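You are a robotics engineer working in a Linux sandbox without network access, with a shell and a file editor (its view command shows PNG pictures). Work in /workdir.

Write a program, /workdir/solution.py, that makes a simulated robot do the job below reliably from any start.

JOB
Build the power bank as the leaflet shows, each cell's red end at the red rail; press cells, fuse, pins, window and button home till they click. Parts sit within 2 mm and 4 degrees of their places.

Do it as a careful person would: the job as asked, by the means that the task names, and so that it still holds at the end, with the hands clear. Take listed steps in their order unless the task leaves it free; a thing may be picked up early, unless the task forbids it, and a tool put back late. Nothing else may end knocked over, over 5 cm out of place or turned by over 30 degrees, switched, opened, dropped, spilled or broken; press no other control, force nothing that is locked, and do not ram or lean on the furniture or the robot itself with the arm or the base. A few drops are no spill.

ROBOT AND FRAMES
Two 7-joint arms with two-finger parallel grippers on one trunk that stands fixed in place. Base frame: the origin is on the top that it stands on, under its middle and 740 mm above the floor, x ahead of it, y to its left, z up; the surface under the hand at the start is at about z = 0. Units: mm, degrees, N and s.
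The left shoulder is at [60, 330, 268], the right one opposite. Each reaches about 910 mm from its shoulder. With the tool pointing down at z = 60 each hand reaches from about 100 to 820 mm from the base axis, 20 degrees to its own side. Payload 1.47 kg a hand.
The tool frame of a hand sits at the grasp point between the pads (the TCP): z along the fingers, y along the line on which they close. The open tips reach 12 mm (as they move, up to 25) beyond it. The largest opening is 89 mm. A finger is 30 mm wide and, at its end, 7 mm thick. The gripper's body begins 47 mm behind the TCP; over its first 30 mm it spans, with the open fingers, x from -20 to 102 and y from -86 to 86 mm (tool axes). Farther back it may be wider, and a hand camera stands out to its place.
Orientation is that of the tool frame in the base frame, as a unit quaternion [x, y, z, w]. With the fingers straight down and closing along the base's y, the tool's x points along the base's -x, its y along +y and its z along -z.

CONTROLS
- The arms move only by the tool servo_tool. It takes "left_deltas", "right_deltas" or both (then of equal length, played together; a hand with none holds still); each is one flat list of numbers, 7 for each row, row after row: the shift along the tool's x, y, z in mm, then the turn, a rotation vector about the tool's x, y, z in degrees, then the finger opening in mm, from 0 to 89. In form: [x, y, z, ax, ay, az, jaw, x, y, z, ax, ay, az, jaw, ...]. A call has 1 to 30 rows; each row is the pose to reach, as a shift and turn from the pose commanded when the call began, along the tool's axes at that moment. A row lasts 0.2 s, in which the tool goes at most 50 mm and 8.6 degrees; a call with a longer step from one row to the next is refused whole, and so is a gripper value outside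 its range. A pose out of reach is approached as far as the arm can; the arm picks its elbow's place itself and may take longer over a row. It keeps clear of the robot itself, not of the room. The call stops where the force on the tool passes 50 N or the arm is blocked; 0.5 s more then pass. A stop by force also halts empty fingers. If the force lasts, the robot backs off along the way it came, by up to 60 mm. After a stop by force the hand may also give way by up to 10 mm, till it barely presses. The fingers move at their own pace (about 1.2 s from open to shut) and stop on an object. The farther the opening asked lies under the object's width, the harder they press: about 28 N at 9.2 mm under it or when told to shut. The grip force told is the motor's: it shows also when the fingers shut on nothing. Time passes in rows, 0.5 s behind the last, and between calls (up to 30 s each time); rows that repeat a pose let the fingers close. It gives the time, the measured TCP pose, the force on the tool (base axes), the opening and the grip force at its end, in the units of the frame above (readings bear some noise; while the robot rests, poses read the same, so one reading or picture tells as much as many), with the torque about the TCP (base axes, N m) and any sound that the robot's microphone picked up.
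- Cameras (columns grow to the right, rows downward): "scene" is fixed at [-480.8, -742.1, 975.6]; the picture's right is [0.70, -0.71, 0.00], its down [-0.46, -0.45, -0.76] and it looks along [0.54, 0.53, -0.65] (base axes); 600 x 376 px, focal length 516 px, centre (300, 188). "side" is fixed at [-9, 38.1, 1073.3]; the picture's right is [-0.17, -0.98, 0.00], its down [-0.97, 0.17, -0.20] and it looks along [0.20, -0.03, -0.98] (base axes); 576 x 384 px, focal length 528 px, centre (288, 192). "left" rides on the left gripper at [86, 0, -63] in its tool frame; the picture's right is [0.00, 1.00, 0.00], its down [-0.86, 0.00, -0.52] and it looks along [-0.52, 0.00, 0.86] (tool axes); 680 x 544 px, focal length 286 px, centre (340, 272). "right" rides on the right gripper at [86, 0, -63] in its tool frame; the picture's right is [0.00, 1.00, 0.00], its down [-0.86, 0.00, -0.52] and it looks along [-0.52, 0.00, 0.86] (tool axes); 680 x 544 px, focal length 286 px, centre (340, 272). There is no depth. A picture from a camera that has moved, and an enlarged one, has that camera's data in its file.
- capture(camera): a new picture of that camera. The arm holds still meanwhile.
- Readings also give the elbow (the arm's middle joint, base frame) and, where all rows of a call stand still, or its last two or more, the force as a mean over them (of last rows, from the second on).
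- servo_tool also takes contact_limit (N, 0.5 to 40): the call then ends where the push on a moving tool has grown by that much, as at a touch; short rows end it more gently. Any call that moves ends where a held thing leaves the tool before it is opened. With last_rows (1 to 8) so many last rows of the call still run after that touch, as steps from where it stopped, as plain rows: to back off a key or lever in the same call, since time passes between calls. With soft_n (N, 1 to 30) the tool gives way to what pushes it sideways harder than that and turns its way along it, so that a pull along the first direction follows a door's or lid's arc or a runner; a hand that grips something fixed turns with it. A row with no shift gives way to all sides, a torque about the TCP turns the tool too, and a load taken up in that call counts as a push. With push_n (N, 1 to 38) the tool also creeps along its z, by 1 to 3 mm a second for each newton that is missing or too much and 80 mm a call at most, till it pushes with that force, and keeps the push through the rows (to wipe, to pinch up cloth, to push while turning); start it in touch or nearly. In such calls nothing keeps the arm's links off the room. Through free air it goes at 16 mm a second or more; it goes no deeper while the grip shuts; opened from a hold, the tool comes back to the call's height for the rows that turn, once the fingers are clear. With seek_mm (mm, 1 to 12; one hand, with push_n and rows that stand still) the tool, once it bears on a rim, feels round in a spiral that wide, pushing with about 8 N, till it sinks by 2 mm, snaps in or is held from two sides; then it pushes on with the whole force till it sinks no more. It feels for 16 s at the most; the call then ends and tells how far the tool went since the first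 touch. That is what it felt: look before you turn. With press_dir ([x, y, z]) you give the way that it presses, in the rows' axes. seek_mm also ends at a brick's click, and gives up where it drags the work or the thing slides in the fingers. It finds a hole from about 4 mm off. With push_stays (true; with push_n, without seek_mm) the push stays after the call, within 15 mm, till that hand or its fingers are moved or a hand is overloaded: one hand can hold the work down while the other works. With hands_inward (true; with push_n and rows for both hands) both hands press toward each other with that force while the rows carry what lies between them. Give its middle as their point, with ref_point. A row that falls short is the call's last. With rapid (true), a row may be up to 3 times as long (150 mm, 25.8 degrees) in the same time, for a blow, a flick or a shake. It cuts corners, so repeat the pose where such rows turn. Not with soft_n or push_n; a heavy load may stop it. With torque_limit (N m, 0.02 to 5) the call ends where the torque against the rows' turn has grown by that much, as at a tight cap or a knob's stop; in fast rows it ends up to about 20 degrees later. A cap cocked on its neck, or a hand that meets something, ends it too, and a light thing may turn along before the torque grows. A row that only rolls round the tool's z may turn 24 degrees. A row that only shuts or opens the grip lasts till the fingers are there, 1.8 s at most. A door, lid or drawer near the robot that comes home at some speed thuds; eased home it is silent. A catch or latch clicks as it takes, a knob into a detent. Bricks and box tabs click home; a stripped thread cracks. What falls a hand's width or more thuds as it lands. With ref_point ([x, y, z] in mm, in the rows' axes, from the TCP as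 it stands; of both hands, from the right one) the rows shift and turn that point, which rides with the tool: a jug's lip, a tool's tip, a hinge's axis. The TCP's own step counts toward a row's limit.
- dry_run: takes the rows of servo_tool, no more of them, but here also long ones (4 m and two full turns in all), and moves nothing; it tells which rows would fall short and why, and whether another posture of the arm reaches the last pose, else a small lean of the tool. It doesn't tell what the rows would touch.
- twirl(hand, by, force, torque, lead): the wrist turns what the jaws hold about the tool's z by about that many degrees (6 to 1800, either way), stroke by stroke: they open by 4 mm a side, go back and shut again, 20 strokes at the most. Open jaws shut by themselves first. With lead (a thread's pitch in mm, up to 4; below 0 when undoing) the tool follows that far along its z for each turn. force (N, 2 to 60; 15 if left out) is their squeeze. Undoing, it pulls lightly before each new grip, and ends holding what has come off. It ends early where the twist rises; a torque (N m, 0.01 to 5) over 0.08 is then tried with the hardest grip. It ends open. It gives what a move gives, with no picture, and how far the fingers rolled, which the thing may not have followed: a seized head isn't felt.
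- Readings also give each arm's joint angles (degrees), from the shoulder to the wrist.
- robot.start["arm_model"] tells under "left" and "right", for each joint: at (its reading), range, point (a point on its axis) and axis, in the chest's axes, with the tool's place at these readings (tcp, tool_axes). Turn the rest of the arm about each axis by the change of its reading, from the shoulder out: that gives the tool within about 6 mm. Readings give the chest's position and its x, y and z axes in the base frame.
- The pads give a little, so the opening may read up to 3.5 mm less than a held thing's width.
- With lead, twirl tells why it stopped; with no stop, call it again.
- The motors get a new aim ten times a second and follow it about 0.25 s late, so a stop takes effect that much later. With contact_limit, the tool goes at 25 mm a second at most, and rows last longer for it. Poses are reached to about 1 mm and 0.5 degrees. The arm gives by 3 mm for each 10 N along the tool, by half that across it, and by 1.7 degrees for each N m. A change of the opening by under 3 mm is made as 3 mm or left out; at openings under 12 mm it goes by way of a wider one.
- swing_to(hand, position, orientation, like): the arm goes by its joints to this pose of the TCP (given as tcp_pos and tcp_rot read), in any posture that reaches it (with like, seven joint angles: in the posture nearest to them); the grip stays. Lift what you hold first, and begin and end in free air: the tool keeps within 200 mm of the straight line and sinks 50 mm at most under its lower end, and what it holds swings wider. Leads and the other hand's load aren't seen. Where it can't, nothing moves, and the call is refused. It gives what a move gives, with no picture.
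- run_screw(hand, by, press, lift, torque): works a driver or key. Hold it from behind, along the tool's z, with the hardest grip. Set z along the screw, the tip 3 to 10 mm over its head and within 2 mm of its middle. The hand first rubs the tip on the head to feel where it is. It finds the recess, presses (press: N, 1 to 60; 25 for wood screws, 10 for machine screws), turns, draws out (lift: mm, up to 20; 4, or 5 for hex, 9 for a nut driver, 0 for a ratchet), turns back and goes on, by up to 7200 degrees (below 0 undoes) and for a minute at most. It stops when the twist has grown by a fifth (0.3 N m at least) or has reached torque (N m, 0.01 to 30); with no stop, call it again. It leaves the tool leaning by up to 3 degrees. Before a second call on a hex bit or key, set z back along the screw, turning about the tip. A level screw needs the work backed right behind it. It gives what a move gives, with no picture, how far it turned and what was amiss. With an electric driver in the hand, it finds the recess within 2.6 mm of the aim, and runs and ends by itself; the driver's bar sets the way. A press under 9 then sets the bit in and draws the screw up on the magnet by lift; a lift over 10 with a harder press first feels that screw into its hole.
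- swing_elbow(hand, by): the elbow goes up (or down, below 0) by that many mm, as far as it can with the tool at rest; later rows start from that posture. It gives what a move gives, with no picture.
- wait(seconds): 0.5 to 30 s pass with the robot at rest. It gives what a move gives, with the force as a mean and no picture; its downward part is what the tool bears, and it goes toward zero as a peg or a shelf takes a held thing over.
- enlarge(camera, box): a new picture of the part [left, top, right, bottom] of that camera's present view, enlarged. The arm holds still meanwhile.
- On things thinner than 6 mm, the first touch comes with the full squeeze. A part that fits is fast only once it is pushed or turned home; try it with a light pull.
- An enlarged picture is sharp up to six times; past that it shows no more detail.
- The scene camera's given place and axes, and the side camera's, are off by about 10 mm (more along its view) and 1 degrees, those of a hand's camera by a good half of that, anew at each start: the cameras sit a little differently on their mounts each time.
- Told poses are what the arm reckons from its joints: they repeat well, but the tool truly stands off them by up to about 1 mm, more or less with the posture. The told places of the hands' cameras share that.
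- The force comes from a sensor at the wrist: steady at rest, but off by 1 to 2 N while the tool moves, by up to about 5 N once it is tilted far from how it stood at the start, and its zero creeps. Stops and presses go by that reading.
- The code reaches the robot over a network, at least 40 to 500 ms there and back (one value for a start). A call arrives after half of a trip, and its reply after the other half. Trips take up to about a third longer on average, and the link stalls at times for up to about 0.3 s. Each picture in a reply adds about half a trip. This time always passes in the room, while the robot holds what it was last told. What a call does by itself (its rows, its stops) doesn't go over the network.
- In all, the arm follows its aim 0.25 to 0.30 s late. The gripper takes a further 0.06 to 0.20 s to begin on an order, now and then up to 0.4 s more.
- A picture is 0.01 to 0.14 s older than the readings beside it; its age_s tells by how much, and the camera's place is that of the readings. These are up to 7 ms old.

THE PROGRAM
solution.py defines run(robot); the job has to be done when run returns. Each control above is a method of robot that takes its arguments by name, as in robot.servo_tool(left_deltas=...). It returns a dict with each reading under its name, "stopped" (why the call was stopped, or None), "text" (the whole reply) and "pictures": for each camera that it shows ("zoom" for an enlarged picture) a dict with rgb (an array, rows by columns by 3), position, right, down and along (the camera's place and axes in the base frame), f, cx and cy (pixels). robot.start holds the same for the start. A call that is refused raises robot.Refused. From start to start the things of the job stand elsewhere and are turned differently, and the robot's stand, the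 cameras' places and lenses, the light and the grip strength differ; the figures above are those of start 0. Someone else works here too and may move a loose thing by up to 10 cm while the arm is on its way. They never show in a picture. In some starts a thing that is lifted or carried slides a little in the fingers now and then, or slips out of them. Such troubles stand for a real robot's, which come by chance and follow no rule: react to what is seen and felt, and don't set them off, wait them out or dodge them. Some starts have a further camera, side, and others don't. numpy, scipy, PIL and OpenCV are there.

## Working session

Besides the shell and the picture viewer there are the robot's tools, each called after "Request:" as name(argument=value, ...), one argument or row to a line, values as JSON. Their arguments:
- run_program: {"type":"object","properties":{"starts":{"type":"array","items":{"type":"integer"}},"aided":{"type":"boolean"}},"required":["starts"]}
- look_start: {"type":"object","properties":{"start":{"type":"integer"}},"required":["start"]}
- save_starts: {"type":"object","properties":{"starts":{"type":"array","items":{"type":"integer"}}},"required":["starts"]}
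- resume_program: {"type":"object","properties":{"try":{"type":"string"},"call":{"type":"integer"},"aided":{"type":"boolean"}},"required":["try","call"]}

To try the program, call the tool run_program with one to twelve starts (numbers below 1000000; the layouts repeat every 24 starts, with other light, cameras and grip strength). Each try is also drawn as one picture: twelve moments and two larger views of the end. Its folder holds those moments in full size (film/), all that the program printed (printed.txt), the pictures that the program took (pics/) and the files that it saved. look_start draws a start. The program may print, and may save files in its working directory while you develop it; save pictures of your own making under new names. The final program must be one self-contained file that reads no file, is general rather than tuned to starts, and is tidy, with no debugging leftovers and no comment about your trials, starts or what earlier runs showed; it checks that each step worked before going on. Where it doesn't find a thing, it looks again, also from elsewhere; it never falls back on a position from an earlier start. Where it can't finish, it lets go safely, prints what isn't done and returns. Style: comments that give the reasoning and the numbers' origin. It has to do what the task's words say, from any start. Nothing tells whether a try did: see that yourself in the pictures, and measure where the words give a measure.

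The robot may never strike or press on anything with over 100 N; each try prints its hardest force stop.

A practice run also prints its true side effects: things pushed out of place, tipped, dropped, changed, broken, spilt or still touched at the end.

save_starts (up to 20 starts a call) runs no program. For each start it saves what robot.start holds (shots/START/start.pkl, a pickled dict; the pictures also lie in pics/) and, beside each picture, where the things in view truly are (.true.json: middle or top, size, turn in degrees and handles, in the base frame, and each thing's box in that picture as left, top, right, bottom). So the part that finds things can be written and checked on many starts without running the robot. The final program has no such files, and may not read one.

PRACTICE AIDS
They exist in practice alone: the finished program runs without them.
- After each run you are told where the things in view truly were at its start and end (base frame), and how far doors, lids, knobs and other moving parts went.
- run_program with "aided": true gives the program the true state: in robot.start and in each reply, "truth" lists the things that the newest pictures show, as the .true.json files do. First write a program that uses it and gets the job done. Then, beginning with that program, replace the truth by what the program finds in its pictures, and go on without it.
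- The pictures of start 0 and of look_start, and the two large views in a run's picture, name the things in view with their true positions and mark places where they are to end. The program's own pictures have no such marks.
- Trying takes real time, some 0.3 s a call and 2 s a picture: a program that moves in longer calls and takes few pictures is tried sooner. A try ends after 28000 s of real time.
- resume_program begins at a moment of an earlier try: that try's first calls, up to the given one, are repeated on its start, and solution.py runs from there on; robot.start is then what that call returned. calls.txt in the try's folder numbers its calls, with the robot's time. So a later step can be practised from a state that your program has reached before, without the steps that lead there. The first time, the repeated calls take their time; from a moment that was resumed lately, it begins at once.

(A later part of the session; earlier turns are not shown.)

View /tmp/a.png

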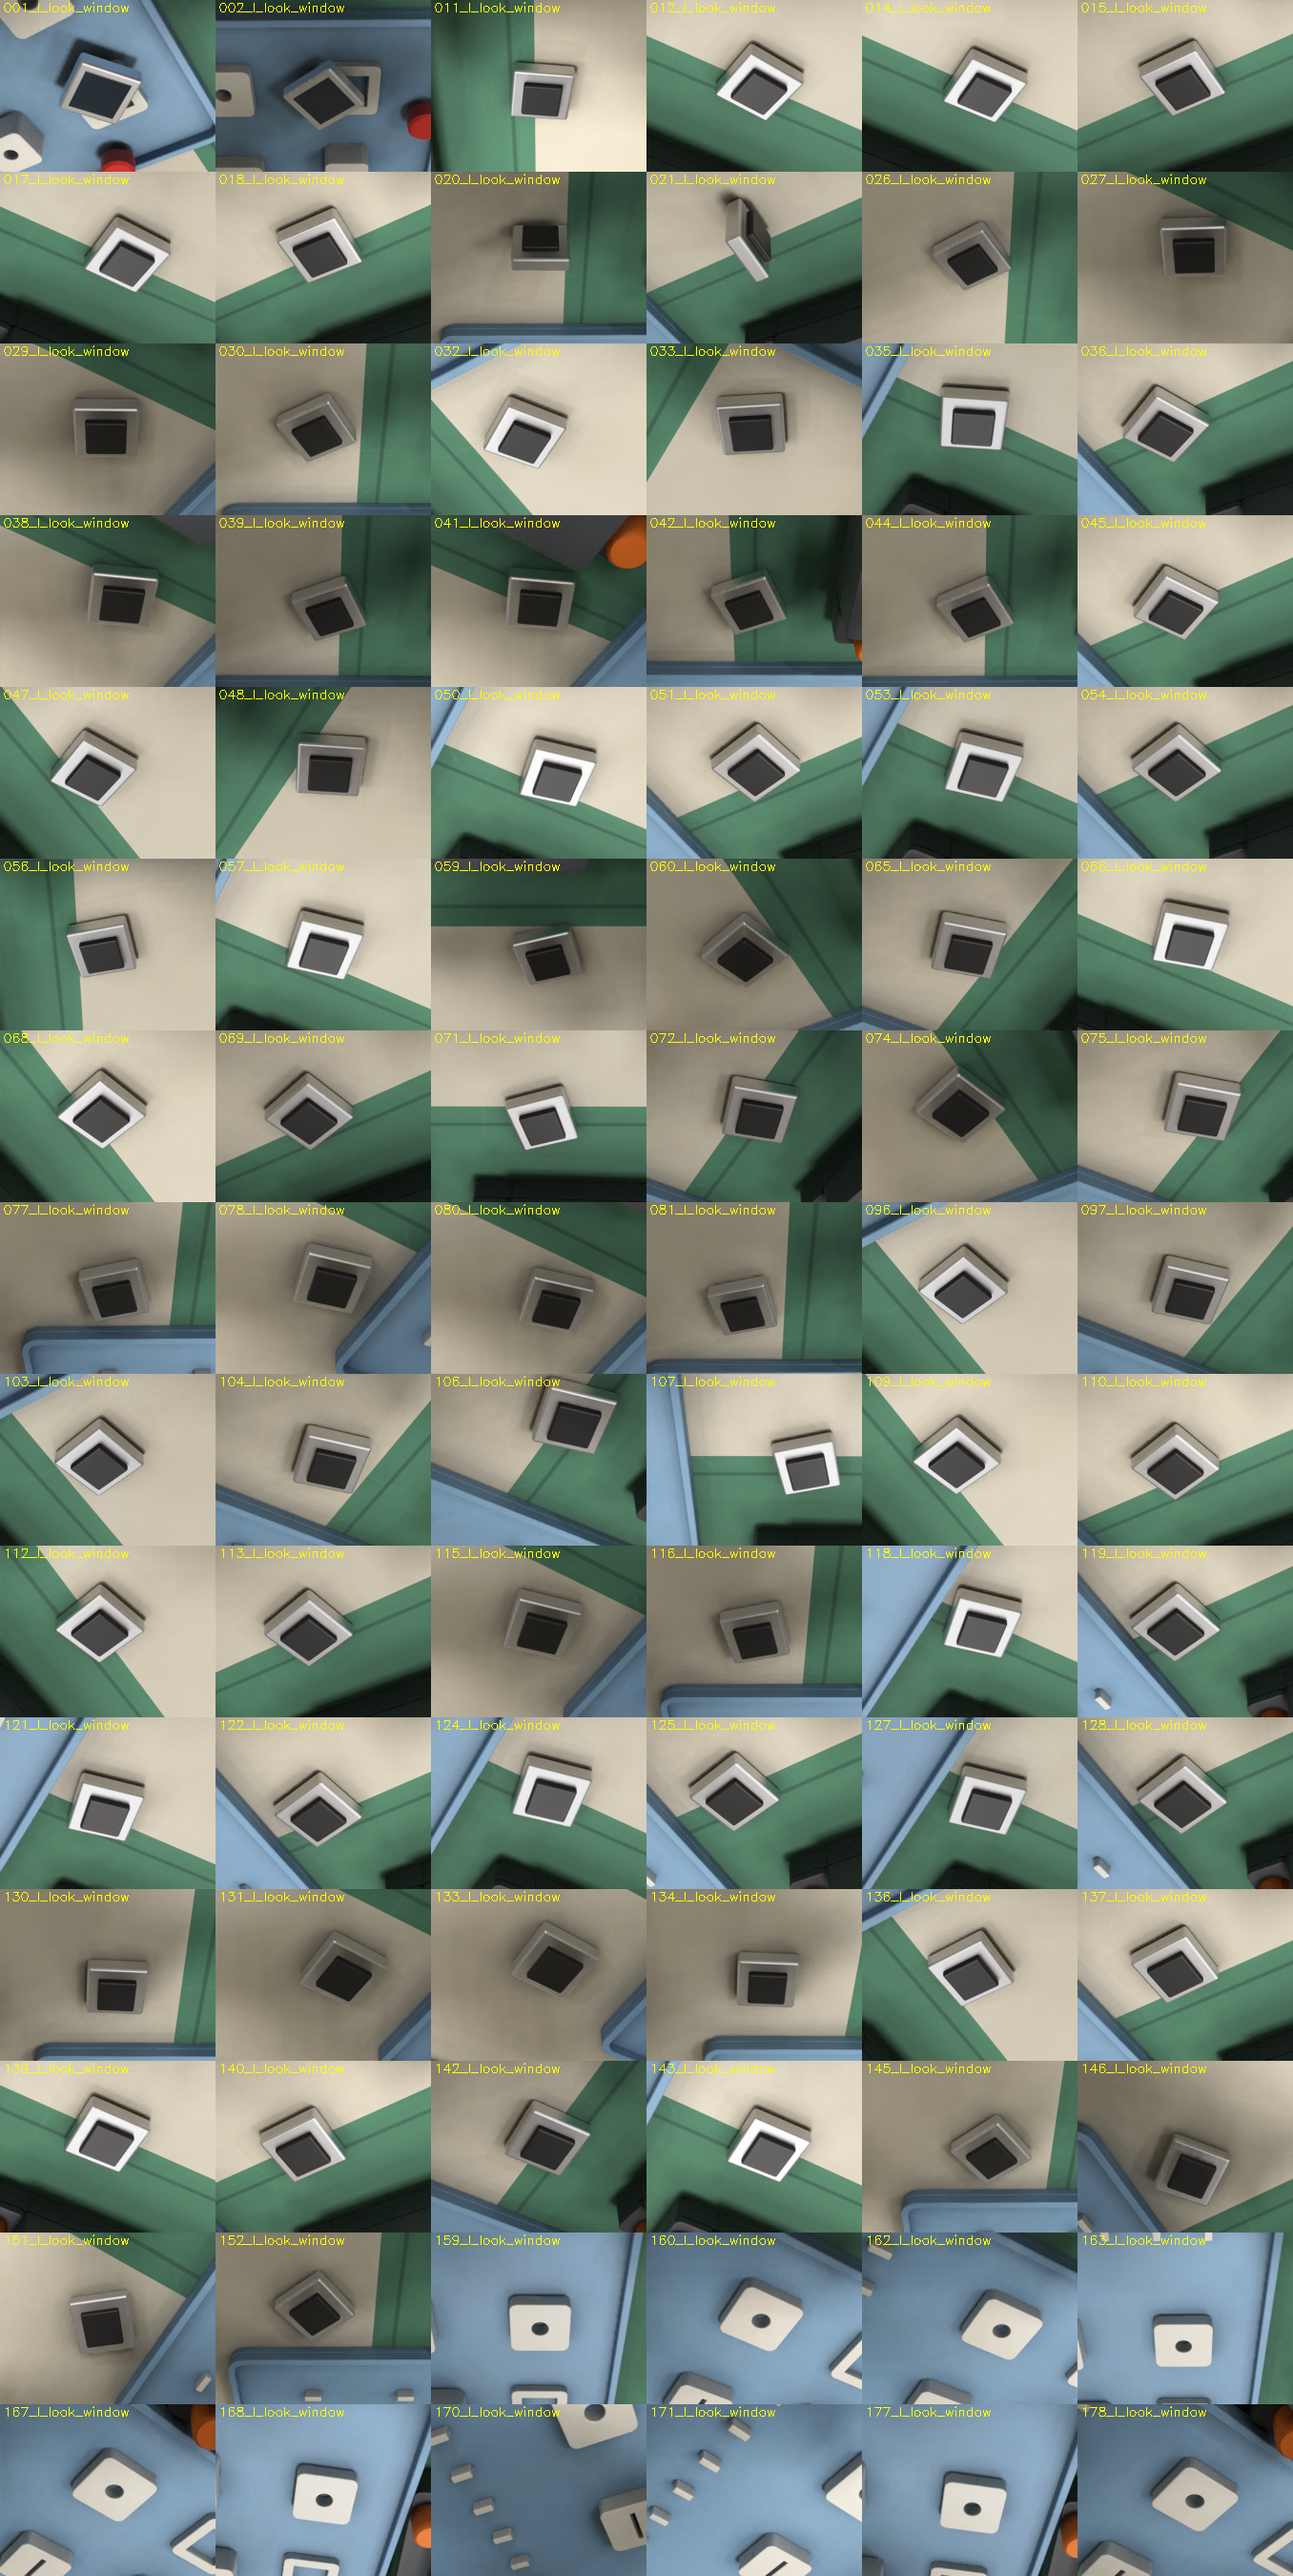

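```bash
cd /workdir; ls; ls dev; wc dev/*.py; cat dev/util.py dev/drive.py dev/mk.py
```

```text
dev
dev_bak1
dev_bak2
dev_bak3
dev_bak4
dev_bak5
pics
runs
shots
solution.py
start0
truth.py
arm.py
ba.py
ba2.py
base.py
build.py
case1.pkl
col.py
drift.py
drive.py
dry.py
dv.py
ed.py
eye.py
fake.py
find.py
fing1.pkl
found
geo.py
grip.py
hs.py
job.py
joint1.pkl
kin.py
lay.py
lg.sh
lid.pkl
m2.py
m3.py
m4.py
m5.py
m6.py
m7.py
m8.py
m9.py
m_case.py
m_fing.py
m_joint.py
m_parts.py
meas.py
mk.py
mkx.py
mo.py
mont.py
ov.py
park.py
r1.py
r2.pkl
r3.pkl
scene.py
shapes.py
sm.py
t1.py
t2.py
tf.py
tg.py
top.py
util.py
vf.py
vis.py
wm.py
x1.py
x2.py
x3.py
x4.py
x5.py
   456   3339  25492 dev/arm.py
    45    173   2446 dev/ba.py
    24     76   1366 dev/ba2.py
    37    143   2167 dev/base.py
     7     11    199 dev/build.py
    31    117   2174 dev/col.py
    21     75   1252 dev/drift.py
    86    477   4607 dev/drive.py
    53    210   3308 dev/dry.py
    51    161   3098 dev/dv.py
     8     25    411 dev/ed.py
   109    649   5568 dev/eye.py
    27     96   1930 dev/fake.py
   368   3092  23577 dev/find.py
    11     28    462 dev/geo.py
   294   2694  17912 dev/grip.py
    14     84   1095 dev/hs.py
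   744   5238  42942 dev/job.py
   173   1134   7309 dev/kin.py
    18     77    995 dev/lay.py
    22     61    958 dev/m2.py
    11     88    769 dev/m3.py
    24     73   1490 dev/m4.py
     6     26    401 dev/m5.py
    37    119   2396 dev/m6.py
    15     56    874 dev/m7.py
    20     73   1648 dev/m8.py
    25     92   1447 dev/m9.py
    24     74   1604 dev/m_case.py
    42    133   2546 dev/m_fing.py
    19     95   1200 dev/m_joint.py
    36    175   3493 dev/m_parts.py
    56    253   3552 dev/meas.py
    16     67    851 dev/mk.py
     6     26    307 dev/mkx.py
     8     39    557 dev/mo.py
    12     53    612 dev/mont.py
    38     90   2293 dev/ov.py
    15     87    868 dev/park.py
    13     61    692 dev/r1.py
    28    125   1664 dev/scene.py
    96   1094   6324 dev/shapes.py
    24    169   2014 dev/sm.py
    14     36    699 dev/t1.py
    17     57    744 dev/t2.py
    23    148   1597 dev/tf.py
    18    112   1575 dev/tg.py
    15     43    897 dev/top.py
    28    117   2107 dev/util.py
    13     39    611 dev/vf.py
   372   2796  20642 dev/vis.py
    24    127   1812 dev/wm.py
    39    141   1983 dev/x1.py
    33    165   2113 dev/x2.py
    25     83   1298 dev/x3.py
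    37    117   2081 dev/x4.py
    13     46    700 dev/x5.py
  3841  25055 225729 total
import pickle,time,builtins,os
np.set_printoptions(precision=2,suppress=True,linewidth=200)
_log=open('log.txt','w')
def print(*a,**k): builtins.print(*a,**k,file=_log,flush=True)
KNOWN=('clock','left_','right_','chest','left joints','right joints')
def brief(r,h,tag=''):
    t=[l for l in r['text'].split('\n') if not l.startswith(KNOWN)]
    print(tag,round(r['clock'],1),h,r[h+'_tcp_pos'],'F',r[h+'_force'],'gap',r[h+'_finger_gap'],r[h+'_finger_force'],t or '')
_n=[0]; TAG=['']
def keep(hand,shot,pic):
    _n[0]+=1; name=f'p{_n[0]:03d}_{hand.name[0]}_{TAG[0]}'
    d={k:v for k,v in shot.items() if k!='rgb'}; d.update(tool=pic.tool,mount=hand.mount,told=hand.told_mount,gap=hand.gap,oT=hand.other.T,ogap=hand.other.gap,hand=hand.name)
    pickle.dump(d,open(name+'.pkl','wb')); cv2.imwrite(name+'.png',shot['rgb'][...,::-1]); pic.name=name
    if resource.getrusage(0).ru_maxrss>480000: print('MEMORY',resource.getrusage(0).ru_maxrss); os._exit(3)
import resource,signal
signal.alarm(5000); cv2.setNumThreads(1)
SWINGS=[]
def told_truth(job,part,tag):
    tr=job.rig.truth
    if not tr: return
    want={'case':'power bank case','lid':'power bank lid','pad':'cell pad','cell':'round cell','pin':'corner pin','torch':'torch module','fuse':'flat fuse','board':'socket board'}.get(part.name)
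    c=[t for t in tr if t['name']==want or want is None and part.name in t['name']]
    if not c: return print('truth',tag,part.name,'none',set(t['name'] for t in tr))
    t=min(c,key=lambda t:np.linalg.norm(part.place-t['centre'])); tool=part.hand.T
    print('truth',tag,part.name,'off',tool[:3,:3].T@(t['centre']-part.place),'tilt',t['tilt'],round(np.degrees(np.arccos(np.clip(part.T[2,2],-1,1)))),'yaw',t['yaw'],round(np.degrees(np.arctan2(part.T[1,0],part.T[0,0]))),'g',(-tool[2,:3]).round(1))
def dump(job,part,pics,place,reach):
    pickle.dump(dict(name=part.name,pics=[p.name for p in pics],place=place,reach=reach,seats=[(p.name,s) for p,s in job.seats.items()],
        things=[(t.name,None if t is part else t.T) for t in job.things],leaflet=job.leaflet),open(f'fall_{pics[0].name[:4]}.pkl','wb'))
RESUME = None
STOP = 99
def checkpoint(job):
    k = len(job.seats)
    hands = {h.name: dict(mount=h.mount, told_mount=h.told_mount, jaw=h.jaw, aim=h.aim, parked=h.parked) for h in job.rig.arms}
    start = {k: v for k, v in job.rig.first.items() if k != 'pictures'}
    start['pictures'] = {h: job.rig.first['pictures'][h] for h in hands}
    pickle.dump(dict(start=start, hands=hands, leaflet=(job.leaflet, job.leaflet_score), k=k, calls=job.rig.calls, seats=[(p.name, s) for p, s in job.seats.items()],
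                     things=[(t.name, t.local) for t in job.things]), open(f'ck{k}.pkl', 'wb'))
    pickle.dump(SWINGS, open('swings.pkl', 'wb'))
    print(f'==== {k} {(job.missing() + ["end"])[0]} call {job.rig.calls} clock {job.rig.reply["clock"]:.0f} real {time.time() - T0:.0f} cpu {time.process_time():.0f} rss {resource.getrusage(0).ru_maxrss // 1000}')
T0 = time.time()
class Proxy:
    def __init__(s, robot, start): s._r, s.start = robot, start
    def __getattr__(s, k): return getattr(s._r, k)
DROPS = 0.0
TIMES = 1
def sabotage(job):
    """practice only: let parts fall over the case, to exercise the recovery"""
    rng = np.random.default_rng(int(abs(job.rig.first['right_tcp_pos'][0]) * 10 + job.rig.first['pictures']['left']['f'] * 100 + len(job.seats)))
    sight, done = job.sight_case, []
    def sight_case(pic, near=False):
        part = next((t for t in job.things if t.hand), None)
        if part and not near and done.count(len(job.seats)) < TIMES:
            done.append(len(job.seats))
            if rng.random() < DROPS:
                hand = part.hand
                size = rng.choice([0.15, 1, 1, 2])
                if part.name == 'lid': hand.line(shift(*(job.case.T[:3, 3] - part.place) * (1, 1, 0)) @ hand.aim)
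                T = shift(*rng.normal(0, 8 * size, 2), 4) @ hand.aim @ moved(np.eye(4), np.r_[0, 0, 0, rng.normal(0, (0.12 if part.radius < 25 else 0.04) * size, 3)])
                if TIMES > 1:
                    for _ in range(8):
                        T = shift(*(job.clearings(part)[0] - part.place) * (1, 1, 0) + (0, 0, 5)) @ pose(down(rng.uniform(0, 360), rng.choice([55, 65, 75])), hand.aim[:3, 3])
                        with contextlib.suppress(NoWay): hand.travel([T]); break
                if TIMES > 1 or hand.glide([T]):
                    print('SABOTAGE', part.name, size, part.place)
                    load, hand.load = hand.load, []
                    jaw = hand.jaw
                    hand.set_jaw(job.width + 10)
                    hand.set_jaw(jaw)
                    hand.load = load
                    hand.set_jaw(jaw)
        return sight(pic, near)
    job.sight_case = sight_case
HARD = 0
def hard(job):
    """practice only: fetch the parts by the arm's foot first"""
    checkpoint(job)
    for part in [t for t in job.things if t.local is not None and t.radius < 40 and (np.linalg.norm(t.place - FEET[0]) < 130 or t.name == 'fuse' and t.place[1] > 70)]:
        print('==== 0', part.name, 'call', job.rig.calls, part.place); job.put_downs = 0
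        for _ in range(9):
            try:
                if part.local is None: job.hunt(part, part.last)
                job.inspect(part); job.fetch(part)
                if part.hand: job.put_down(part)
                if job.put_downs: break
            except Failed as f:
                print('FAILED', f, job.rig.calls)
                if part.hand: part.lose()
                for h in job.rig.arms: h.rise()
        else: print('FAILED for good')
    print('==== 0 end call', job.rig.calls)
def run(robot):
    import traceback
    try:
        if RESUME:
            ck = pickle.loads(RESUME)
            job = Job(Proxy(robot, ck['start']))
            job.rig.first, job.rig.reply, job.rig.calls = ck['start'], robot.start, ck['calls']
            for h in job.rig.arms: h.__dict__.update(ck['hands'][h.name])
            job.leaflet, job.leaflet_score = ck['leaflet']
            for name, s in ck['seats']: job.seat(next(t for t in job.things if t.name == name), s)
            rest = list(job.things)
            for name, T in ck['things']: t = next(t for t in rest if t.name == name); rest.remove(t); t.put(T)
        else:
            job = Job(robot); job.rig.first = robot.start
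            job.calibrate(); job.survey()
        sabotage(job)
        if HARD: return hard(job)
        while job.missing() and len(job.seats) < STOP:
            checkpoint(job)
            job.fit_next()
        checkpoint(job)
        job.leave()
    except Exception:
        print(traceback.format_exc()); builtins.print(traceback.format_exc()[-200:])
# mk.py [stop] [checkpoint file]
import sys,re,pickle
out=''
for f in 'kin vis arm shapes eye find grip job util drive'.split():
    out+=re.sub(r'#IMPORTS.*?#END\n','',open(f'/workdir/dev/{f}.py').read(),flags=re.S)+'\n\n'
if len(sys.argv)>1: out=out.replace('STOP = 99','STOP = '+sys.argv[1])
if len(sys.argv)>2:
    ck=pickle.load(open(sys.argv[2],'rb')); print('resume at call',ck['calls'],'step',ck['k'])
    import numpy as np
    for p in ck['start']['pictures'].values(): p['rgb']=np.zeros((544,680,0),np.uint8)
    out=out.replace('RESUME = None','RESUME = '+repr(pickle.dumps(ck)))
import os
out=out.replace('DROPS = 0.0','DROPS = '+os.environ.get('DROPS','0.0'))
out=out.replace('TIMES = 1','TIMES = '+os.environ.get('TIMES','1'))
out=out.replace('HARD = 0','HARD = '+os.environ.get('HARD','0'))
open('/workdir/solution.py','w').write(out)
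```

```bash
cd /workdir/dev; cat job.py
```

```text
#IMPORTS
from grip import *
#END

ORDER = ['board', 'torch', 'fuse'] + 6 * ['cell'] + 2 * ['pad'] + ['lid'] + 4 * ['pin'] + ['window', 'button']      # the leaflet's
HAND_OVER, PUT_DOWN = 15.0, 50.0                                    # what these detours cost, beside the grasps' costs
PEEK = 14.0                                                         # so much wider the fingers stand till the camera has seen the part
NUDGES = [(0, 0), (0, 0), (0.7, 0), (-0.7, 0), (0, 0.7), (0, -0.7), (1.2, 0), (-1.2, 0)]     # mm beside a home, for one try after another
# The sides that a part may turn up when it is put down, if not just its top; from the slanted ones it keels over.
RESTS = {'pin': [(1, 0, 0), (-1, 0, 0), (1.2, 0, 1), (-1.2, 0, 1)], 'button': [(1, 0, 0), (-1, 0, 0), (1.2, 0, 1), (-1.2, 0, 1)],
         'cell': [(1, 0, 0), (-1, 0, 0)], 'fuse': [(0, 1, 0), (0, -1, 0), (0, 1.2, 1), (0, -1.2, 1)]}

# A grasp on a lying part, the tool's pose for it, and its pose at the part's home if it goes straight there.
Plan = namedtuple('Plan', 'cost hand width local tool end rough', defaults=(False,))


def holds(hand, width):
    """Whether the fingers stand as they do on a grip of that width; the pads may give a little."""
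    return width - 2.5 < hand.gap < width + 1.2


def capsized(part, up):
    """By how many degrees a part that has to stand upright before it is taken is off that, with this side of it up."""
    return 0.0 if part.name in RESTS else np.degrees(np.arccos(np.clip(up[2], -1, 1)))


def cramped(T):
    """By how many mm the homes of a case at T are nearer to the mast's bar or an arm's foot than an upright hand allows."""
    spots = apply(inv(T), [(55, 0, 0), (60, 330, 0), (60, -330, 0)])[:, :2]
    return ((112, 125, 125) - np.linalg.norm(np.maximum(np.abs(spots) - CORNERS[-1], 0), axis=1)).max()


class Job(Bench):
    """Builds the power bank."""

    def __init__(self, robot):
        super().__init__(robot)
        self.seats = {}                                             # the parts that are in, and their poses in the case
        self.tried_case = np.eye(4)                                 # where the case was at the last attempt to move it
        self.width = 0.0                                            # of the grip on the part that is held
        self.homeward = {}                                          # for each hand, its ways to set in the part that is next
        self.drop = 0.0                                             # how far over its home this part may be let go
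        self.lay = UP                                               # the side that it had up when it was taken
        self.put_downs = 0                                          # how often it has been put down

    # ---- planning

    def obstacles(self, part):
        """All that the fingers must keep clear of. A thing that was seen a mm too low is still no lower than the table."""
        things = [(thing.solids, shift(z=max(0, -apply(thing.T, thing.points)[:, 2].min())) @ thing.T)
                  for thing in self.things if thing.local is not None and thing is not part]
        return things + ARM_FEET + WALL + [(LEAFLET, self.leaflet)]

    def walls(self, part):
        """What stands in the way of a part that lies down: the obstacles without the trays' floors."""
        return [(solids[solids in (PARTS_TRAY, LID_TRAY):], T) for solids, T in self.obstacles(part)]

    def efforts(self, hand, runs, **how):
        """How hard it is for the hand to go through each of these runs of poses; inf where it can't."""
        best = np.full(len(runs), np.inf)
        for first in range(0, len(runs), 40):
            cost, run, _ = hand.postures(runs[first:first + 40], tries=12, **{'other': np.array(PARKED[hand.other.name]), **how})
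            np.minimum.at(best, first + run, 0.1 * cost)
        return best

    def in_reach(self, hand, ways):
        """The ways that this hand can go, with its effort added to their costs."""
        found = []
        for width in {w.grasps.width for w in ways}:
            these = sorted((w for w in ways if w.grasps.width == width), key=lambda w: w.costs.min())[:120]
            tools, picking = [w.tools[w.costs.argmin()] for w in these], these[0].home is None
            runs = [run_to(T) if picking else [shift(z=50) @ T, T] for T in tools]
            efforts = self.efforts(hand, runs, jaw=opening(width))
            found += [w._replace(costs=w.costs + effort) for w, effort in zip(these, efforts) if np.isfinite(effort)]
        return found

    def homes(self, part):
        """The homes that are still free for such a part."""
        taken = [seat for other, seat in self.seats.items() if other.name == part.name]
        return [home for home in FITTINGS[part.name].homes if all(distance(home, seat) > 1 for seat in taken)]

    def endings(self, part, choice, hands):
        """For each of these hands, the ways to set the part into the case by these grasps. Any corner will do for a
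        pin; cells and pads go in one beside the other."""
        homes = self.homes(part)[:4 if part.name == 'pin' else 1]
        ways = placings(part, choice, self.case.T, homes, self.drop, self.known(part) + ARM_FEET)
        return {hand: self.in_reach(hand, ways) for hand in hands}

    def takings(self, part, giver, grasps):
        """The grasps by which the other hand can take the part over from these and set it in, with each pair's cost."""
        return [(end.grasps, HAND_OVER + end.costs + end.grasps.costs + sharing(grasps, end.grasps))
                for end in self.homeward[giver.other] if gives(part, grasps) and upright(end.grasps)]

    def plans(self, part, choice, detour):
        """The plans for taking up the part where it lies by these grasps, the best first. detour: the cost of putting it
        down again; for that, a capsized part is best taken from as near its top as can be."""
        useful = [grasps for grasps in choice if np.isfinite(detour) or gives(part, grasps)
                  or any(end.grasps is grasps for ends in self.homeward.values() for end in ends)]
        picks, plans = pickings(part, useful, self.obstacles(part)), []
        for hand in self.rig.arms:
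            for pick in self.in_reach(hand, picks):
                grasps = pick.grasps
                onward = [(detour + 0.5 * capsized(part, -grasps.local[0, 2, :3]), None)]
                onward += [(end.costs, end) for end in self.homeward[hand] if end.grasps is grasps]
                onward += [(costs.min(axis=1), None) for _, costs in self.takings(part, hand, grasps)]
                costs, end = min(((pick.costs + costs, end) for costs, end in onward), key=lambda option: option[0].min())
                k = costs.argmin()
                if np.isfinite(costs[k]):
                    luck = self.random.uniform(0, 8 * part.misses)  # after a miss another grasp should get its turn
                    plans.append(Plan(costs[k] + luck, hand, grasps.width, grasps.local[k], pick.tools[k], end and end.tools[k], grasps.rough))
        return sorted(plans, key=lambda plan: plan.cost)

    def outlook(self, part, T, detour=np.inf):
        """What it would cost to bring the part home if it lay at T."""
        before = part.hand, part.local
        part.put(T)
        plans = self.plans(part, all_grasps(part), detour)
        part.hand, part.local = before
        return plans[0].cost if plans else 3 * PUT_DOWN + 0.5 * capsized(part, T[2, :3])

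    def set_out(self, part, plans):
        """Bring a hand over the part by the best plan that there is a way for. A posture from which the part can be
        carried home in a straight line comes first: that is low and gentle, and a swing is neither."""
        options = []
        for plan in plans[:10]:
            run = run_to(plan.tool)
            options.append((plan.cost + 4, plan, run))
            if plan.end is not None:
                run = run + [between(run[0], shift(z=50) @ plan.end, share) for share in np.linspace(0, 1, 8)]
                if np.isfinite(self.efforts(plan.hand, [run], jaw=opening(plan.width))[0]):
                    options.append((plan.cost, plan, run))
        options.sort(key=lambda option: option[0])
        print('plan', [(round(float(c), 1), p.hand.name, round(float(p.width), 1), len(r)) for c, p, r in options[:5]], 'picks', len(plans), {h.name: len(e) for h, e in self.homeward.items()})  #DEV
        for _, plan, run in options[:8]:
            with contextlib.suppress(NoWay):
                plan.hand.other.park()
                plan.hand.rise()
                plan.hand.set_jaw(opening(plan.width))
                plan.hand.travel(run)
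                return plan
        raise NoWay(f'no hand can get at the {part.name}')

    # ---- taking and letting go

    def note(self, what, hand):  #DEV
        brief(self.rig.reply, hand.name, f'{what} #{self.rig.calls}')  #DEV

    def close_on(self, part, hand, width, local, rough=False):
        """Shut the hand on the part, which it then holds about as planned: the pads centre it and square it up."""
        truly = inv(hand.T) @ part.T
        hand.set_jaw(max(width - 3, 0) if part.name == 'pad' else 0)
        self.note('closed', hand)  #DEV
        if not (3.5 < hand.gap < width + 1.2 if rough else holds(hand, width)):
            hand.set_jaw(opening(width))
            raise Failed(f'the {hand.name} hand missed the {part.name}')
        off = apply(truly, part.middle * (0, 0, 1)) - apply(local, part.middle * (0, 0, 1))
        part.hand, part.local, self.width = hand, shift(off[0], 0, off[2]) @ local, width
        hand.load = spheres_round(part)

    def let_go(self, part):
        hand = part.hand
        part.put(part.T)
        hand.load = []
        hand.set_jaw(opening(self.width))
        self.note('let go', hand)  #DEV
        hand.rise()

    def approach(self, hand, T, short=1.5, step=8.0):
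        """Go to T, ready to stop at a touch; whether it got to within so many mm."""
        hand.line(T, step=step, contact_limit=5)
        self.note(f'approach {(inv(T) @ hand.T)[:3, 3]}', hand)  #DEV
        return distance(hand.T, T) < short

    def hover(self, part, hand):
        """Place the part once more from the posture in which the hand will meet it: the arm's errors differ with that."""
        pic, known = hand.picture(around(apply(part.T, part.points), 8)), self.known(part)
        prior = stiffness((0.8, 0.8, 0.4), np.array((0.5, 0.5, 1.5)) / (1 + part.radius / 50))
        merit, T = part.judge(part.T, [pic], prior, known, (2.5, 1.5, 0.8, 0.5))
        print('hover', part.name, round(merit, 2), offset_of(T, part.T) * (1, 1, 1, 57, 57, 57), 'lean', np.degrees(np.arccos(min(1, -hand.T[2, 2]))).round(), pic.name[:4])  #DEV
        if merit < SURE:
            raise Failed(f'the {part.name} is not under the hand')
        part.put(T)

    def take(self, part, plans):
        """Close a hand on a lying part by one of these plans; whether it has a true grasp rather than a rough one."""
        TAG[0] = 'pick_' + part.name  #DEV
        _, hand, width, local, tool, end, rough = self.set_out(part, plans)
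        print('grasp', hand.name, width, local[:3, 3], local[:3, 2], 'ROUGH' * rough, 'foot', foot_room(tool[None], opening(width)))  #DEV
        part.put(tool @ local)                                      # a round part is turned about its axis to suit the grasp
        hand.open_wide([opening(width) + PEEK])
        self.hover(part, hand)
        # A grasp that isn't the last may be as deep as the fingers get, which counts for much on a thin part.
        (high, tool), deeper = run_to(part.T @ inv(local)), 1.2 if end is None else 0
        hand.line(high @ shift(z=3), jaw=opening(width))
        if not (self.approach(hand, tool @ shift(z=-9)) and self.approach(hand, tool @ shift(z=deeper), 1.5 + deeper, step=3)):
            hand.line(high)
            raise Failed(f'the fingers met something at the {part.name}')
        self.close_on(part, hand, width, local, rough)
        return not rough

    def pick(self, part, plans):
        """Take a part up. It is put down again at once if its pose in the fingers is unsure, and so is a lid that lay on
        the case: what is under it has to be looked at."""
        ready = not (part is self.lid and self.covered())
        ready &= self.take(part, plans)
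        self.lay, hand = part.T[2, :3], part.hand
        hand.lift(15, step=6)
        hand.rise()
        part.misses = 0
        if not ready:
            self.put_down(part)

    def strokes(self, part, rests, tools, costs, steps):
        """From these poses of the shut hand on or behind a part: for every third of the steps, the cheapest way to take it
        that far, as (which step, cost, hand, tool poses)."""
        things, costs, tightest = self.obstacles(part), costs + 10 * (1 + tools[:, 2, 2]), np.zeros(len(costs))
        for k, step in enumerate(steps):
            move, ok = step + 3 * unit(steps[-1]) * (k and not rests), np.isfinite(costs + tightest)
            if not ok.any():
                return
            tightest[ok] = np.maximum(tightest[ok], crowding(shift(*move - rests * EZ) @ tools[ok], 0, things))
            sums = costs + tightest
            best = [i for i in np.argsort(sums)[:25] if np.isfinite(sums[i])]
            if best and k in range(3, len(steps), 3):
                runs = [[*run_to(tools[i]), shift(*move) @ tools[i]] for i in best]
                for hand in self.rig.arms:
                    totals = sums[best] + self.efforts(hand, runs, jaw=0)
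                    if np.isfinite(totals.min()):
                        yield k, totals.min(), hand, runs[totals.argmin()]

    def draggings(self, part):
        """The ways to move a part along the table with the shut fingers, from behind or resting on it, as
        (cost, hand, whether they rest on it, tool poses), best first. It should end in the open, and never go toward an
        arm's foot or the side wall beside it: the corner between those is out of all reach."""
        things, walls, skin, options = self.obstacles(part), self.walls(part), apply(part.T, part.skin), []
        on_top, foot = pressings(part, things, self.random), FEET[int(part.place[1] < 0)]
        for angle in range(0, 360, 30):
            steps = np.arange(0, 37, 4)[:, None] * turn(EZ, angle)[:, 0]
            if np.linalg.norm(part.place - foot) < 140 and (unit(steps[1]) @ unit(part.place - foot) < -0.2 or steps[-1, 1] > max(385 - part.place[1], 1)):
                continue
            room = gaps(skin + steps[:, None] + 0.7 * EZ, walls, 25)
            steps = steps[np.logical_and.accumulate((room > np.minimum(room[:, :1], 0.5) - 0.8).all(axis=0))]
            if len(steps) <= 3:
                continue
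            found = [(rests, *stroke) for rests, starts in ((True, on_top), (False, pushings(part, angle, things, self.random)))
                     for stroke in self.strokes(part, rests, *starts, steps)]
< truncated lines 247-457 >
...lids, poses, [pic], lattice(9, 1.5), 1.5, known)[0][1]
            merit, T = max((case.judge(T, [pic], stiffness((3, 3, 0.8), (0.15, 0.15, 2)), known) for T in starts), key=lambda f: f[0])
        print('case', 'near' * near, round(merit, 2), (offset_of(T, case.T) * (1, 1, 1, 57, 57, 57))[[0, 1, 2, 5]], pic.name[:4])  #DEV
        if merit < (0.3 if near else SURE):
            raise Failed('the case is not where it was')
        case.put(T)

    def bear_down(self, hand, goal, force):
        """Lower the hand to the goal, or till a part clicks or pushes back with that force, and ease off there.
        The arm gives sideways under a load, so each step takes back how far it has slid and yields to the drag."""
        clicks, idle = self.rig.clicks, hand.read('force')
        self.approach(hand, goal, step=2.5)
        for _ in range(24 if force else 0):
            push, missing = hand.read('force') - idle, (goal - hand.T)[:3, 3]
            print('   push', -missing, push)  #DEV
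            if self.rig.clicks > clicks or push[2] > force or missing[2] > -0.7:
                break
            dx, dy, _ = 0.7 * missing + 0.1 * push
            hand.servo([shift(dx, dy, -1.5) @ hand.aim], bearing=True)
        deepest = hand.T
        for _ in range(5):
            push = hand.read('force') - idle
            if push[2] < 3:
                break
            hand.servo([shift(*push * (0.15, 0.15, 0.4)) @ hand.aim], bearing=True)        # the arm's own give
            print('   ease', (hand.T - deepest)[:3, 3], (hand.aim - hand.T)[:3, 3], hand.read('force') - idle)  #DEV
        hand.aim = hand.T
        return deepest

    def install(self, part, seat, drop):
        """Carry the part over its home, look at both in one picture, and set it in."""
        hand, fitting = part.hand, FITTINGS[part.name]
        TAG[0] = 'set_' + part.name  #DEV

        def tool(height):
            return self.case.T @ shift(z=height) @ seat @ inv(part.local)

        hand.other.park()
        high = self.above(hand, tool(0))
        aside = self.case.T[:3, 1] * 95 * np.sign(self.case.T[:3, 1] @ (1, hand.chain.side, 0)) * (part.name == 'lid')    # it would hide the case
        hand.travel_any([[shift(*side * aside) @ high, high, tool(drop)] for side in ((1, -1, 0.5, -0.5) if aside.any() else (0,))])
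        pic = hand.picture(around(np.vstack([apply(t.T, t.points) for t in (self.case, part)]), 8))
        self.check_hold(part, pic)
        self.sight_case(pic)
        hand.line(self.above(hand, tool(0)))
        clicks = self.rig.clicks
        for nudge in NUDGES:
            if not self.approach(hand, tool(fitting.entry + 6)):
                raise Failed(f'the {part.name} met something over the case')
            pic = hand.picture(around(apply(part.T, part.points), 22))
            self.check_hold(part, pic)
            if part.name != 'lid':
                self.sight_case(pic, near=True)
            aside = shift(*self.case.T[:3, :2] @ nudge)
            hand.line(aside @ tool(fitting.entry + 2.5))
            deepest = self.bear_down(hand, aside @ tool(drop if drop else -1), fitting.force)
            over = (inv(self.case.T) @ deepest @ part.local - seat)[:3, 3]
            print('set', part.name, 'nudge', nudge, 'drop', round(drop, 1), 'over', over)  #DEV
            if self.rig.clicks > clicks or over[2] < max(drop + 1.2, fitting.sunk):
                break
            hand.line(shift(z=fitting.entry + 5 - over[2]) @ hand.aim)
        else:
            raise Failed(f'the {part.name} does not go in')
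        self.let_go(part)
        part.clicked = self.rig.clicks > clicks
        self.finish(part, seat, hand)

    def press(self, part, seat, hand):
        """Press the part with the shut finger tips, which stand side by side along the case. Returns the hand that did.
        A part that bears their full force at the height of its home has clicked before, as in a fall."""
        x, y, z = seat[:3, 3]
        outward = 2 * np.sign(x) * (part.name == 'pin')             # the lid's side is higher than the pin
        top = (x + outward, y, z + FITTINGS[part.name].top + tip_reach(0))
        runs = [run_to(self.case.T @ pose(down(yaw), top)) for yaw in (90, -90)]
        efforts = np.array([self.efforts(h, runs, jaw=0) for h in (hand, hand.other)]) + [[0], [20]]
        hand, (high, tool) = (hand, hand.other)[efforts.argmin() // 2], runs[efforts.argmin() % 2]
        hand.other.park()
        hand.set_jaw(0)
        hand.travel([high, tool])
        hand.line(shift(z=FITTINGS[part.name].entry + 5) @ tool)
        clicks = self.rig.clicks
        deepest = self.bear_down(hand, shift(z=-2.5) @ tool, 32)
        part.clicked = self.rig.clicks > clicks or abs(deepest[2, 3] - tool[2, 3]) < 1
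        hand.line(shift(z=8) @ hand.aim, step=8)
        hand.rise()
        return hand

    def at_home(self, part, seat, pics, height=0.0):
        """How well the pictures show the part at its seat, or up to that high over it."""
        known = self.known(part)
        starts = [self.case.T @ shift(z=z) @ seat for z in np.arange(0, height + 1, 2)]
        merit, T = max((part.judge(T, pics, stiffness(0.5, 1.5), known, (1.5, 1, 0.6, 0.5)) for T in starts), key=lambda f: f[0])
        print('home', part.name, round(merit, 2), offset_of(inv(self.case.T) @ T, seat) * (1, 1, 1, 57, 57, 57), pics[-1].name[:4])  #DEV
        return merit

    def review(self, part, seat, hand, height=0.0):
        """Look whether a part that was let go is at its seat: from where the hand is and, if in doubt, from two sides."""
        TAG[0] = 'ver_' + part.name  #DEV
        part.put(self.case.T @ seat)
        hand.open_wide()
        pic = hand.picture(around(apply(self.case.T, self.case.points), 8))
        if part.name != 'lid':                                      # it hides the case
            self.sight_case(pic)
        if self.at_home(part, seat, [pic], height) < GOOD and self.at_home(part, seat, self.close_ups(part.place, part.radius + 20), height) < GOOD - 0.1:
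            raise Failed(f'the {part.name} is not at its place')

    def finish(self, part, seat, hand):
        """See that the part sits right, and press it till it clicks if it is of that kind."""
        fitting = FITTINGS[part.name]
        for _ in range(3):
            if part.clicked or not fitting.top:
                break
            self.review(part, seat, hand, fitting.sunk)
            hand = self.press(part, seat, hand)
        if fitting.top and not part.clicked:
            raise Failed(f'the {part.name} does not click')
        self.review(part, seat, hand)
        self.seat(part, seat)

    def seat_under(self, part):
        """The free home that a part has fallen into, so that at most it needs pressing; or None."""
        fitting, points = FITTINGS[part.name], apply(inv(self.case.T) @ part.T, part.points)
        aside, above = (2.8, fitting.entry - 0.7) if fitting.top else (1.7, 1.7)
        for seat in [home @ spin(EZ, angle) for home in self.homes(part) for angle in range(0, 360, part.period or 4)]:
            off = points - apply(seat, part.points)
            if np.linalg.norm(off[:, :2], axis=1).max() < aside and off[:, 2].max() < above and part is not self.lid:
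                return seat
        return None

    def seat(self, part, seat):
        """Count the part as a piece of the case or, with no seat, as a loose thing again."""
        if seat is None:
            part.put(self.case.T @ self.seats.pop(part))
            self.things.append(part)
        else:
            self.seats[part] = seat
            self.things.remove(part)
        self.case.solids = CASE + [s.placed(T, 1.0 if p.name == 'lid' else 0.3) for p, T in self.seats.items() for s in p.solids]

    def audit(self):
        """Before the lid hides them: see that the parts that only lie in the case are still at their places."""
        TAG[0] = 'audit'  #DEV
        pics = self.close_ups(self.case.place, 90)
        self.sight_case(pics[-1])
        for part, seat in list(self.seats.items()):
            if not FITTINGS[part.name].top:
                self.seat(part, None)
                if self.at_home(part, seat, pics) < GOOD and self.at_home(part, seat, self.close_ups(part.place, part.radius + 20)) < GOOD - 0.1:
                    raise Failed(f'the {part.name} has left its place')
                self.seat(part, seat)

    # ---- the whole job

    def proceed(self, part):
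        """With the part in a hand: set it in, or else hand it over, or else put it down to take it anew."""
        hand, held = part.hand, Grasps(self.width, part.local[None], np.zeros(1))
        ends = sorted(self.endings(part, [held], [hand])[hand], key=lambda end: end.costs[0])[:3]
        takings = sorted(self.takings(part, hand, held), key=lambda taking: taking[1].min())[:2]
        options = [(end.costs[0], self.install, (end.home, end.drops[0])) for end in ends]
        options += [(costs.min(), self.hand_over, (grasps.width, grasps.local[costs.argmin()])) for grasps, costs in takings]
        options.append((PUT_DOWN * (1 + self.put_downs), self.put_down, ()))
        for cost, step, arguments in sorted(options, key=lambda option: option[0]):
            if np.isfinite(cost) and part.hand is hand:
                print('proceed', step.__name__, round(cost, 1))  #DEV
                with contextlib.suppress(NoWay):
                    return step(part, *arguments)
        raise Failed(f'there is no way on with the {part.name}')

    def missing(self):
        """The names of the parts that aren't in yet, in their order."""
        names = list(ORDER)
        for part in self.seats:
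            names.remove(part.name)
        return names

    def fetch(self, part):
        """Take the part up, by a rough grasp if no true one gets at it, or else drag it into the open."""
        for self.drop in np.add(FITTINGS[part.name].drop, (0, 7)):  # one that jumped out may have its neighbours in the way
            self.homeward = self.endings(part, all_grasps(part), self.rig.arms)
            if any(self.homeward.values()):
                break
        else:
            raise NoWay(f'no hand can bring the {part.name} home')
        detour = PUT_DOWN * (1 + self.put_downs)
        plans = self.plans(part, all_grasps(part), detour)
        if not plans or plans[0].cost > 2 * PUT_DOWN or part.misses > 1:
            plans = sorted(plans + self.plans(part, rough_grasps(part, self.random), detour), key=lambda plan: plan.cost)
        part.misses += 1
        best = plans[0].cost if plans and part.misses % 4 else np.inf                      # after three misses grasps won't do
        if best > detour + 80 and (options := self.draggings(part)) and options[0][0] < best:
            self.drag(part, options)
        else:
            self.pick(part, plans)
            part.tries = -1                                         # once it is in the open, it keeps its turn

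    def advance(self):
        """Do the next thing that brings a part nearer to its home."""
        if self.case.local is None:
            raise Failed('the case is not to be seen')
        for part in self.things:
            if part.hand:
                return self.proceed(part)
        name = self.missing()[0]
        if cramped(self.case.T) > 0 and distance(self.case.T, self.tried_case) > 20:
            self.tried_case = self.case.T
            self.move_case()
        seen = [thing for thing in self.things if thing.name == name and thing.local is not None]
        if not seen:
            raise Failed(f'no {name} is to be seen')
        if name == 'lid' and not self.covered():
            self.audit()
        part = min(seen, key=lambda thing: (not self.over_case(thing.place), thing.tries))     # what fell on the case is in the way
        part.tries += 1
        self.inspect(part)
        seat = self.seat_under(part)
        if seat is not None and (part.clicked or part.misses % 3 < 2):
            print('IN SEAT', part.name)  #DEV
            part.misses += 1
            hand = min(self.rig.arms, key=lambda hand: hand.parked)
            return self.finish(part, seat, hand if part.clicked or not FITTINGS[part.name].top else self.press(part, seat, hand))
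        self.fetch(part)

    def recover(self, slipped, failures):
        """Empty the hands, lift them clear and find out anew where things are. What fell is first sought where it fell."""
        for part in self.things:
            if part.hand and part.hand.load:
                self.put_down(part)
            elif part.hand:
                hand = part.hand
                part.lose()
                hand.set_jaw(opening(self.width))
        for hand in self.rig.arms:
            hand.rise()
        name = self.missing()[0]
        lost = [part for part in self.things if part.name == name and part.local is None and part.last is not None]
        if slipped and self.case.local is not None and all([self.hunt(part, part.last) for part in lost]):
            return
        self.survey(min(20 * failures, 50), name)
        for part in lost:
            places = [part.last + self.random.normal(0, min(12 * failures, 50), 3)]
            places += [apply(self.case.T, (x, 0, 0)) for x in (-55, 55) if failures and self.case.local is not None]
            for place in places:
                if part.local is None:
                    self.hunt(part, place)

    def fit_next(self):
        """Bring one more part to its home, whatever it takes. Slips come by chance, and don't count as failures."""
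        self.put_downs, failures, trouble, count = 0, 0, None, len(self.seats)
        for _ in range(70):
            try:
                if trouble:
                    self.recover(isinstance(trouble, Slipped), max(failures - 1, 0))
                trouble = None
                self.advance()
            except Failed as failure:
                print('SLIPPED' if isinstance(failure, Slipped) else 'FAILED', failure, self.rig.calls)  #DEV
                trouble, failures = failure, failures + (not isinstance(failure, Slipped))
                if failures > 10:
                    raise
            if len(self.seats) > count:
                return
        raise Failed('no headway')

    def build(self):
        self.calibrate()
        self.survey()
        while self.missing():
            self.fit_next()

    def leave(self):
        """Lay down what is still held, and take both hands away from the work."""
        for part in 3 * self.things:
            if part.hand and part.hand.load:
                with contextlib.suppress(Failed):
                    self.put_down(part)
        for hand in self.rig.arms:
            with contextlib.suppress(Failed):
                hand.park()


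def run(robot):
    job = Job(robot)
    try:
        job.build()
    except Failed as failure:
        print(f"Not finished, as {failure}. Not fitted: {', '.join(job.missing())}.")
    finally:
        job.leave()
```

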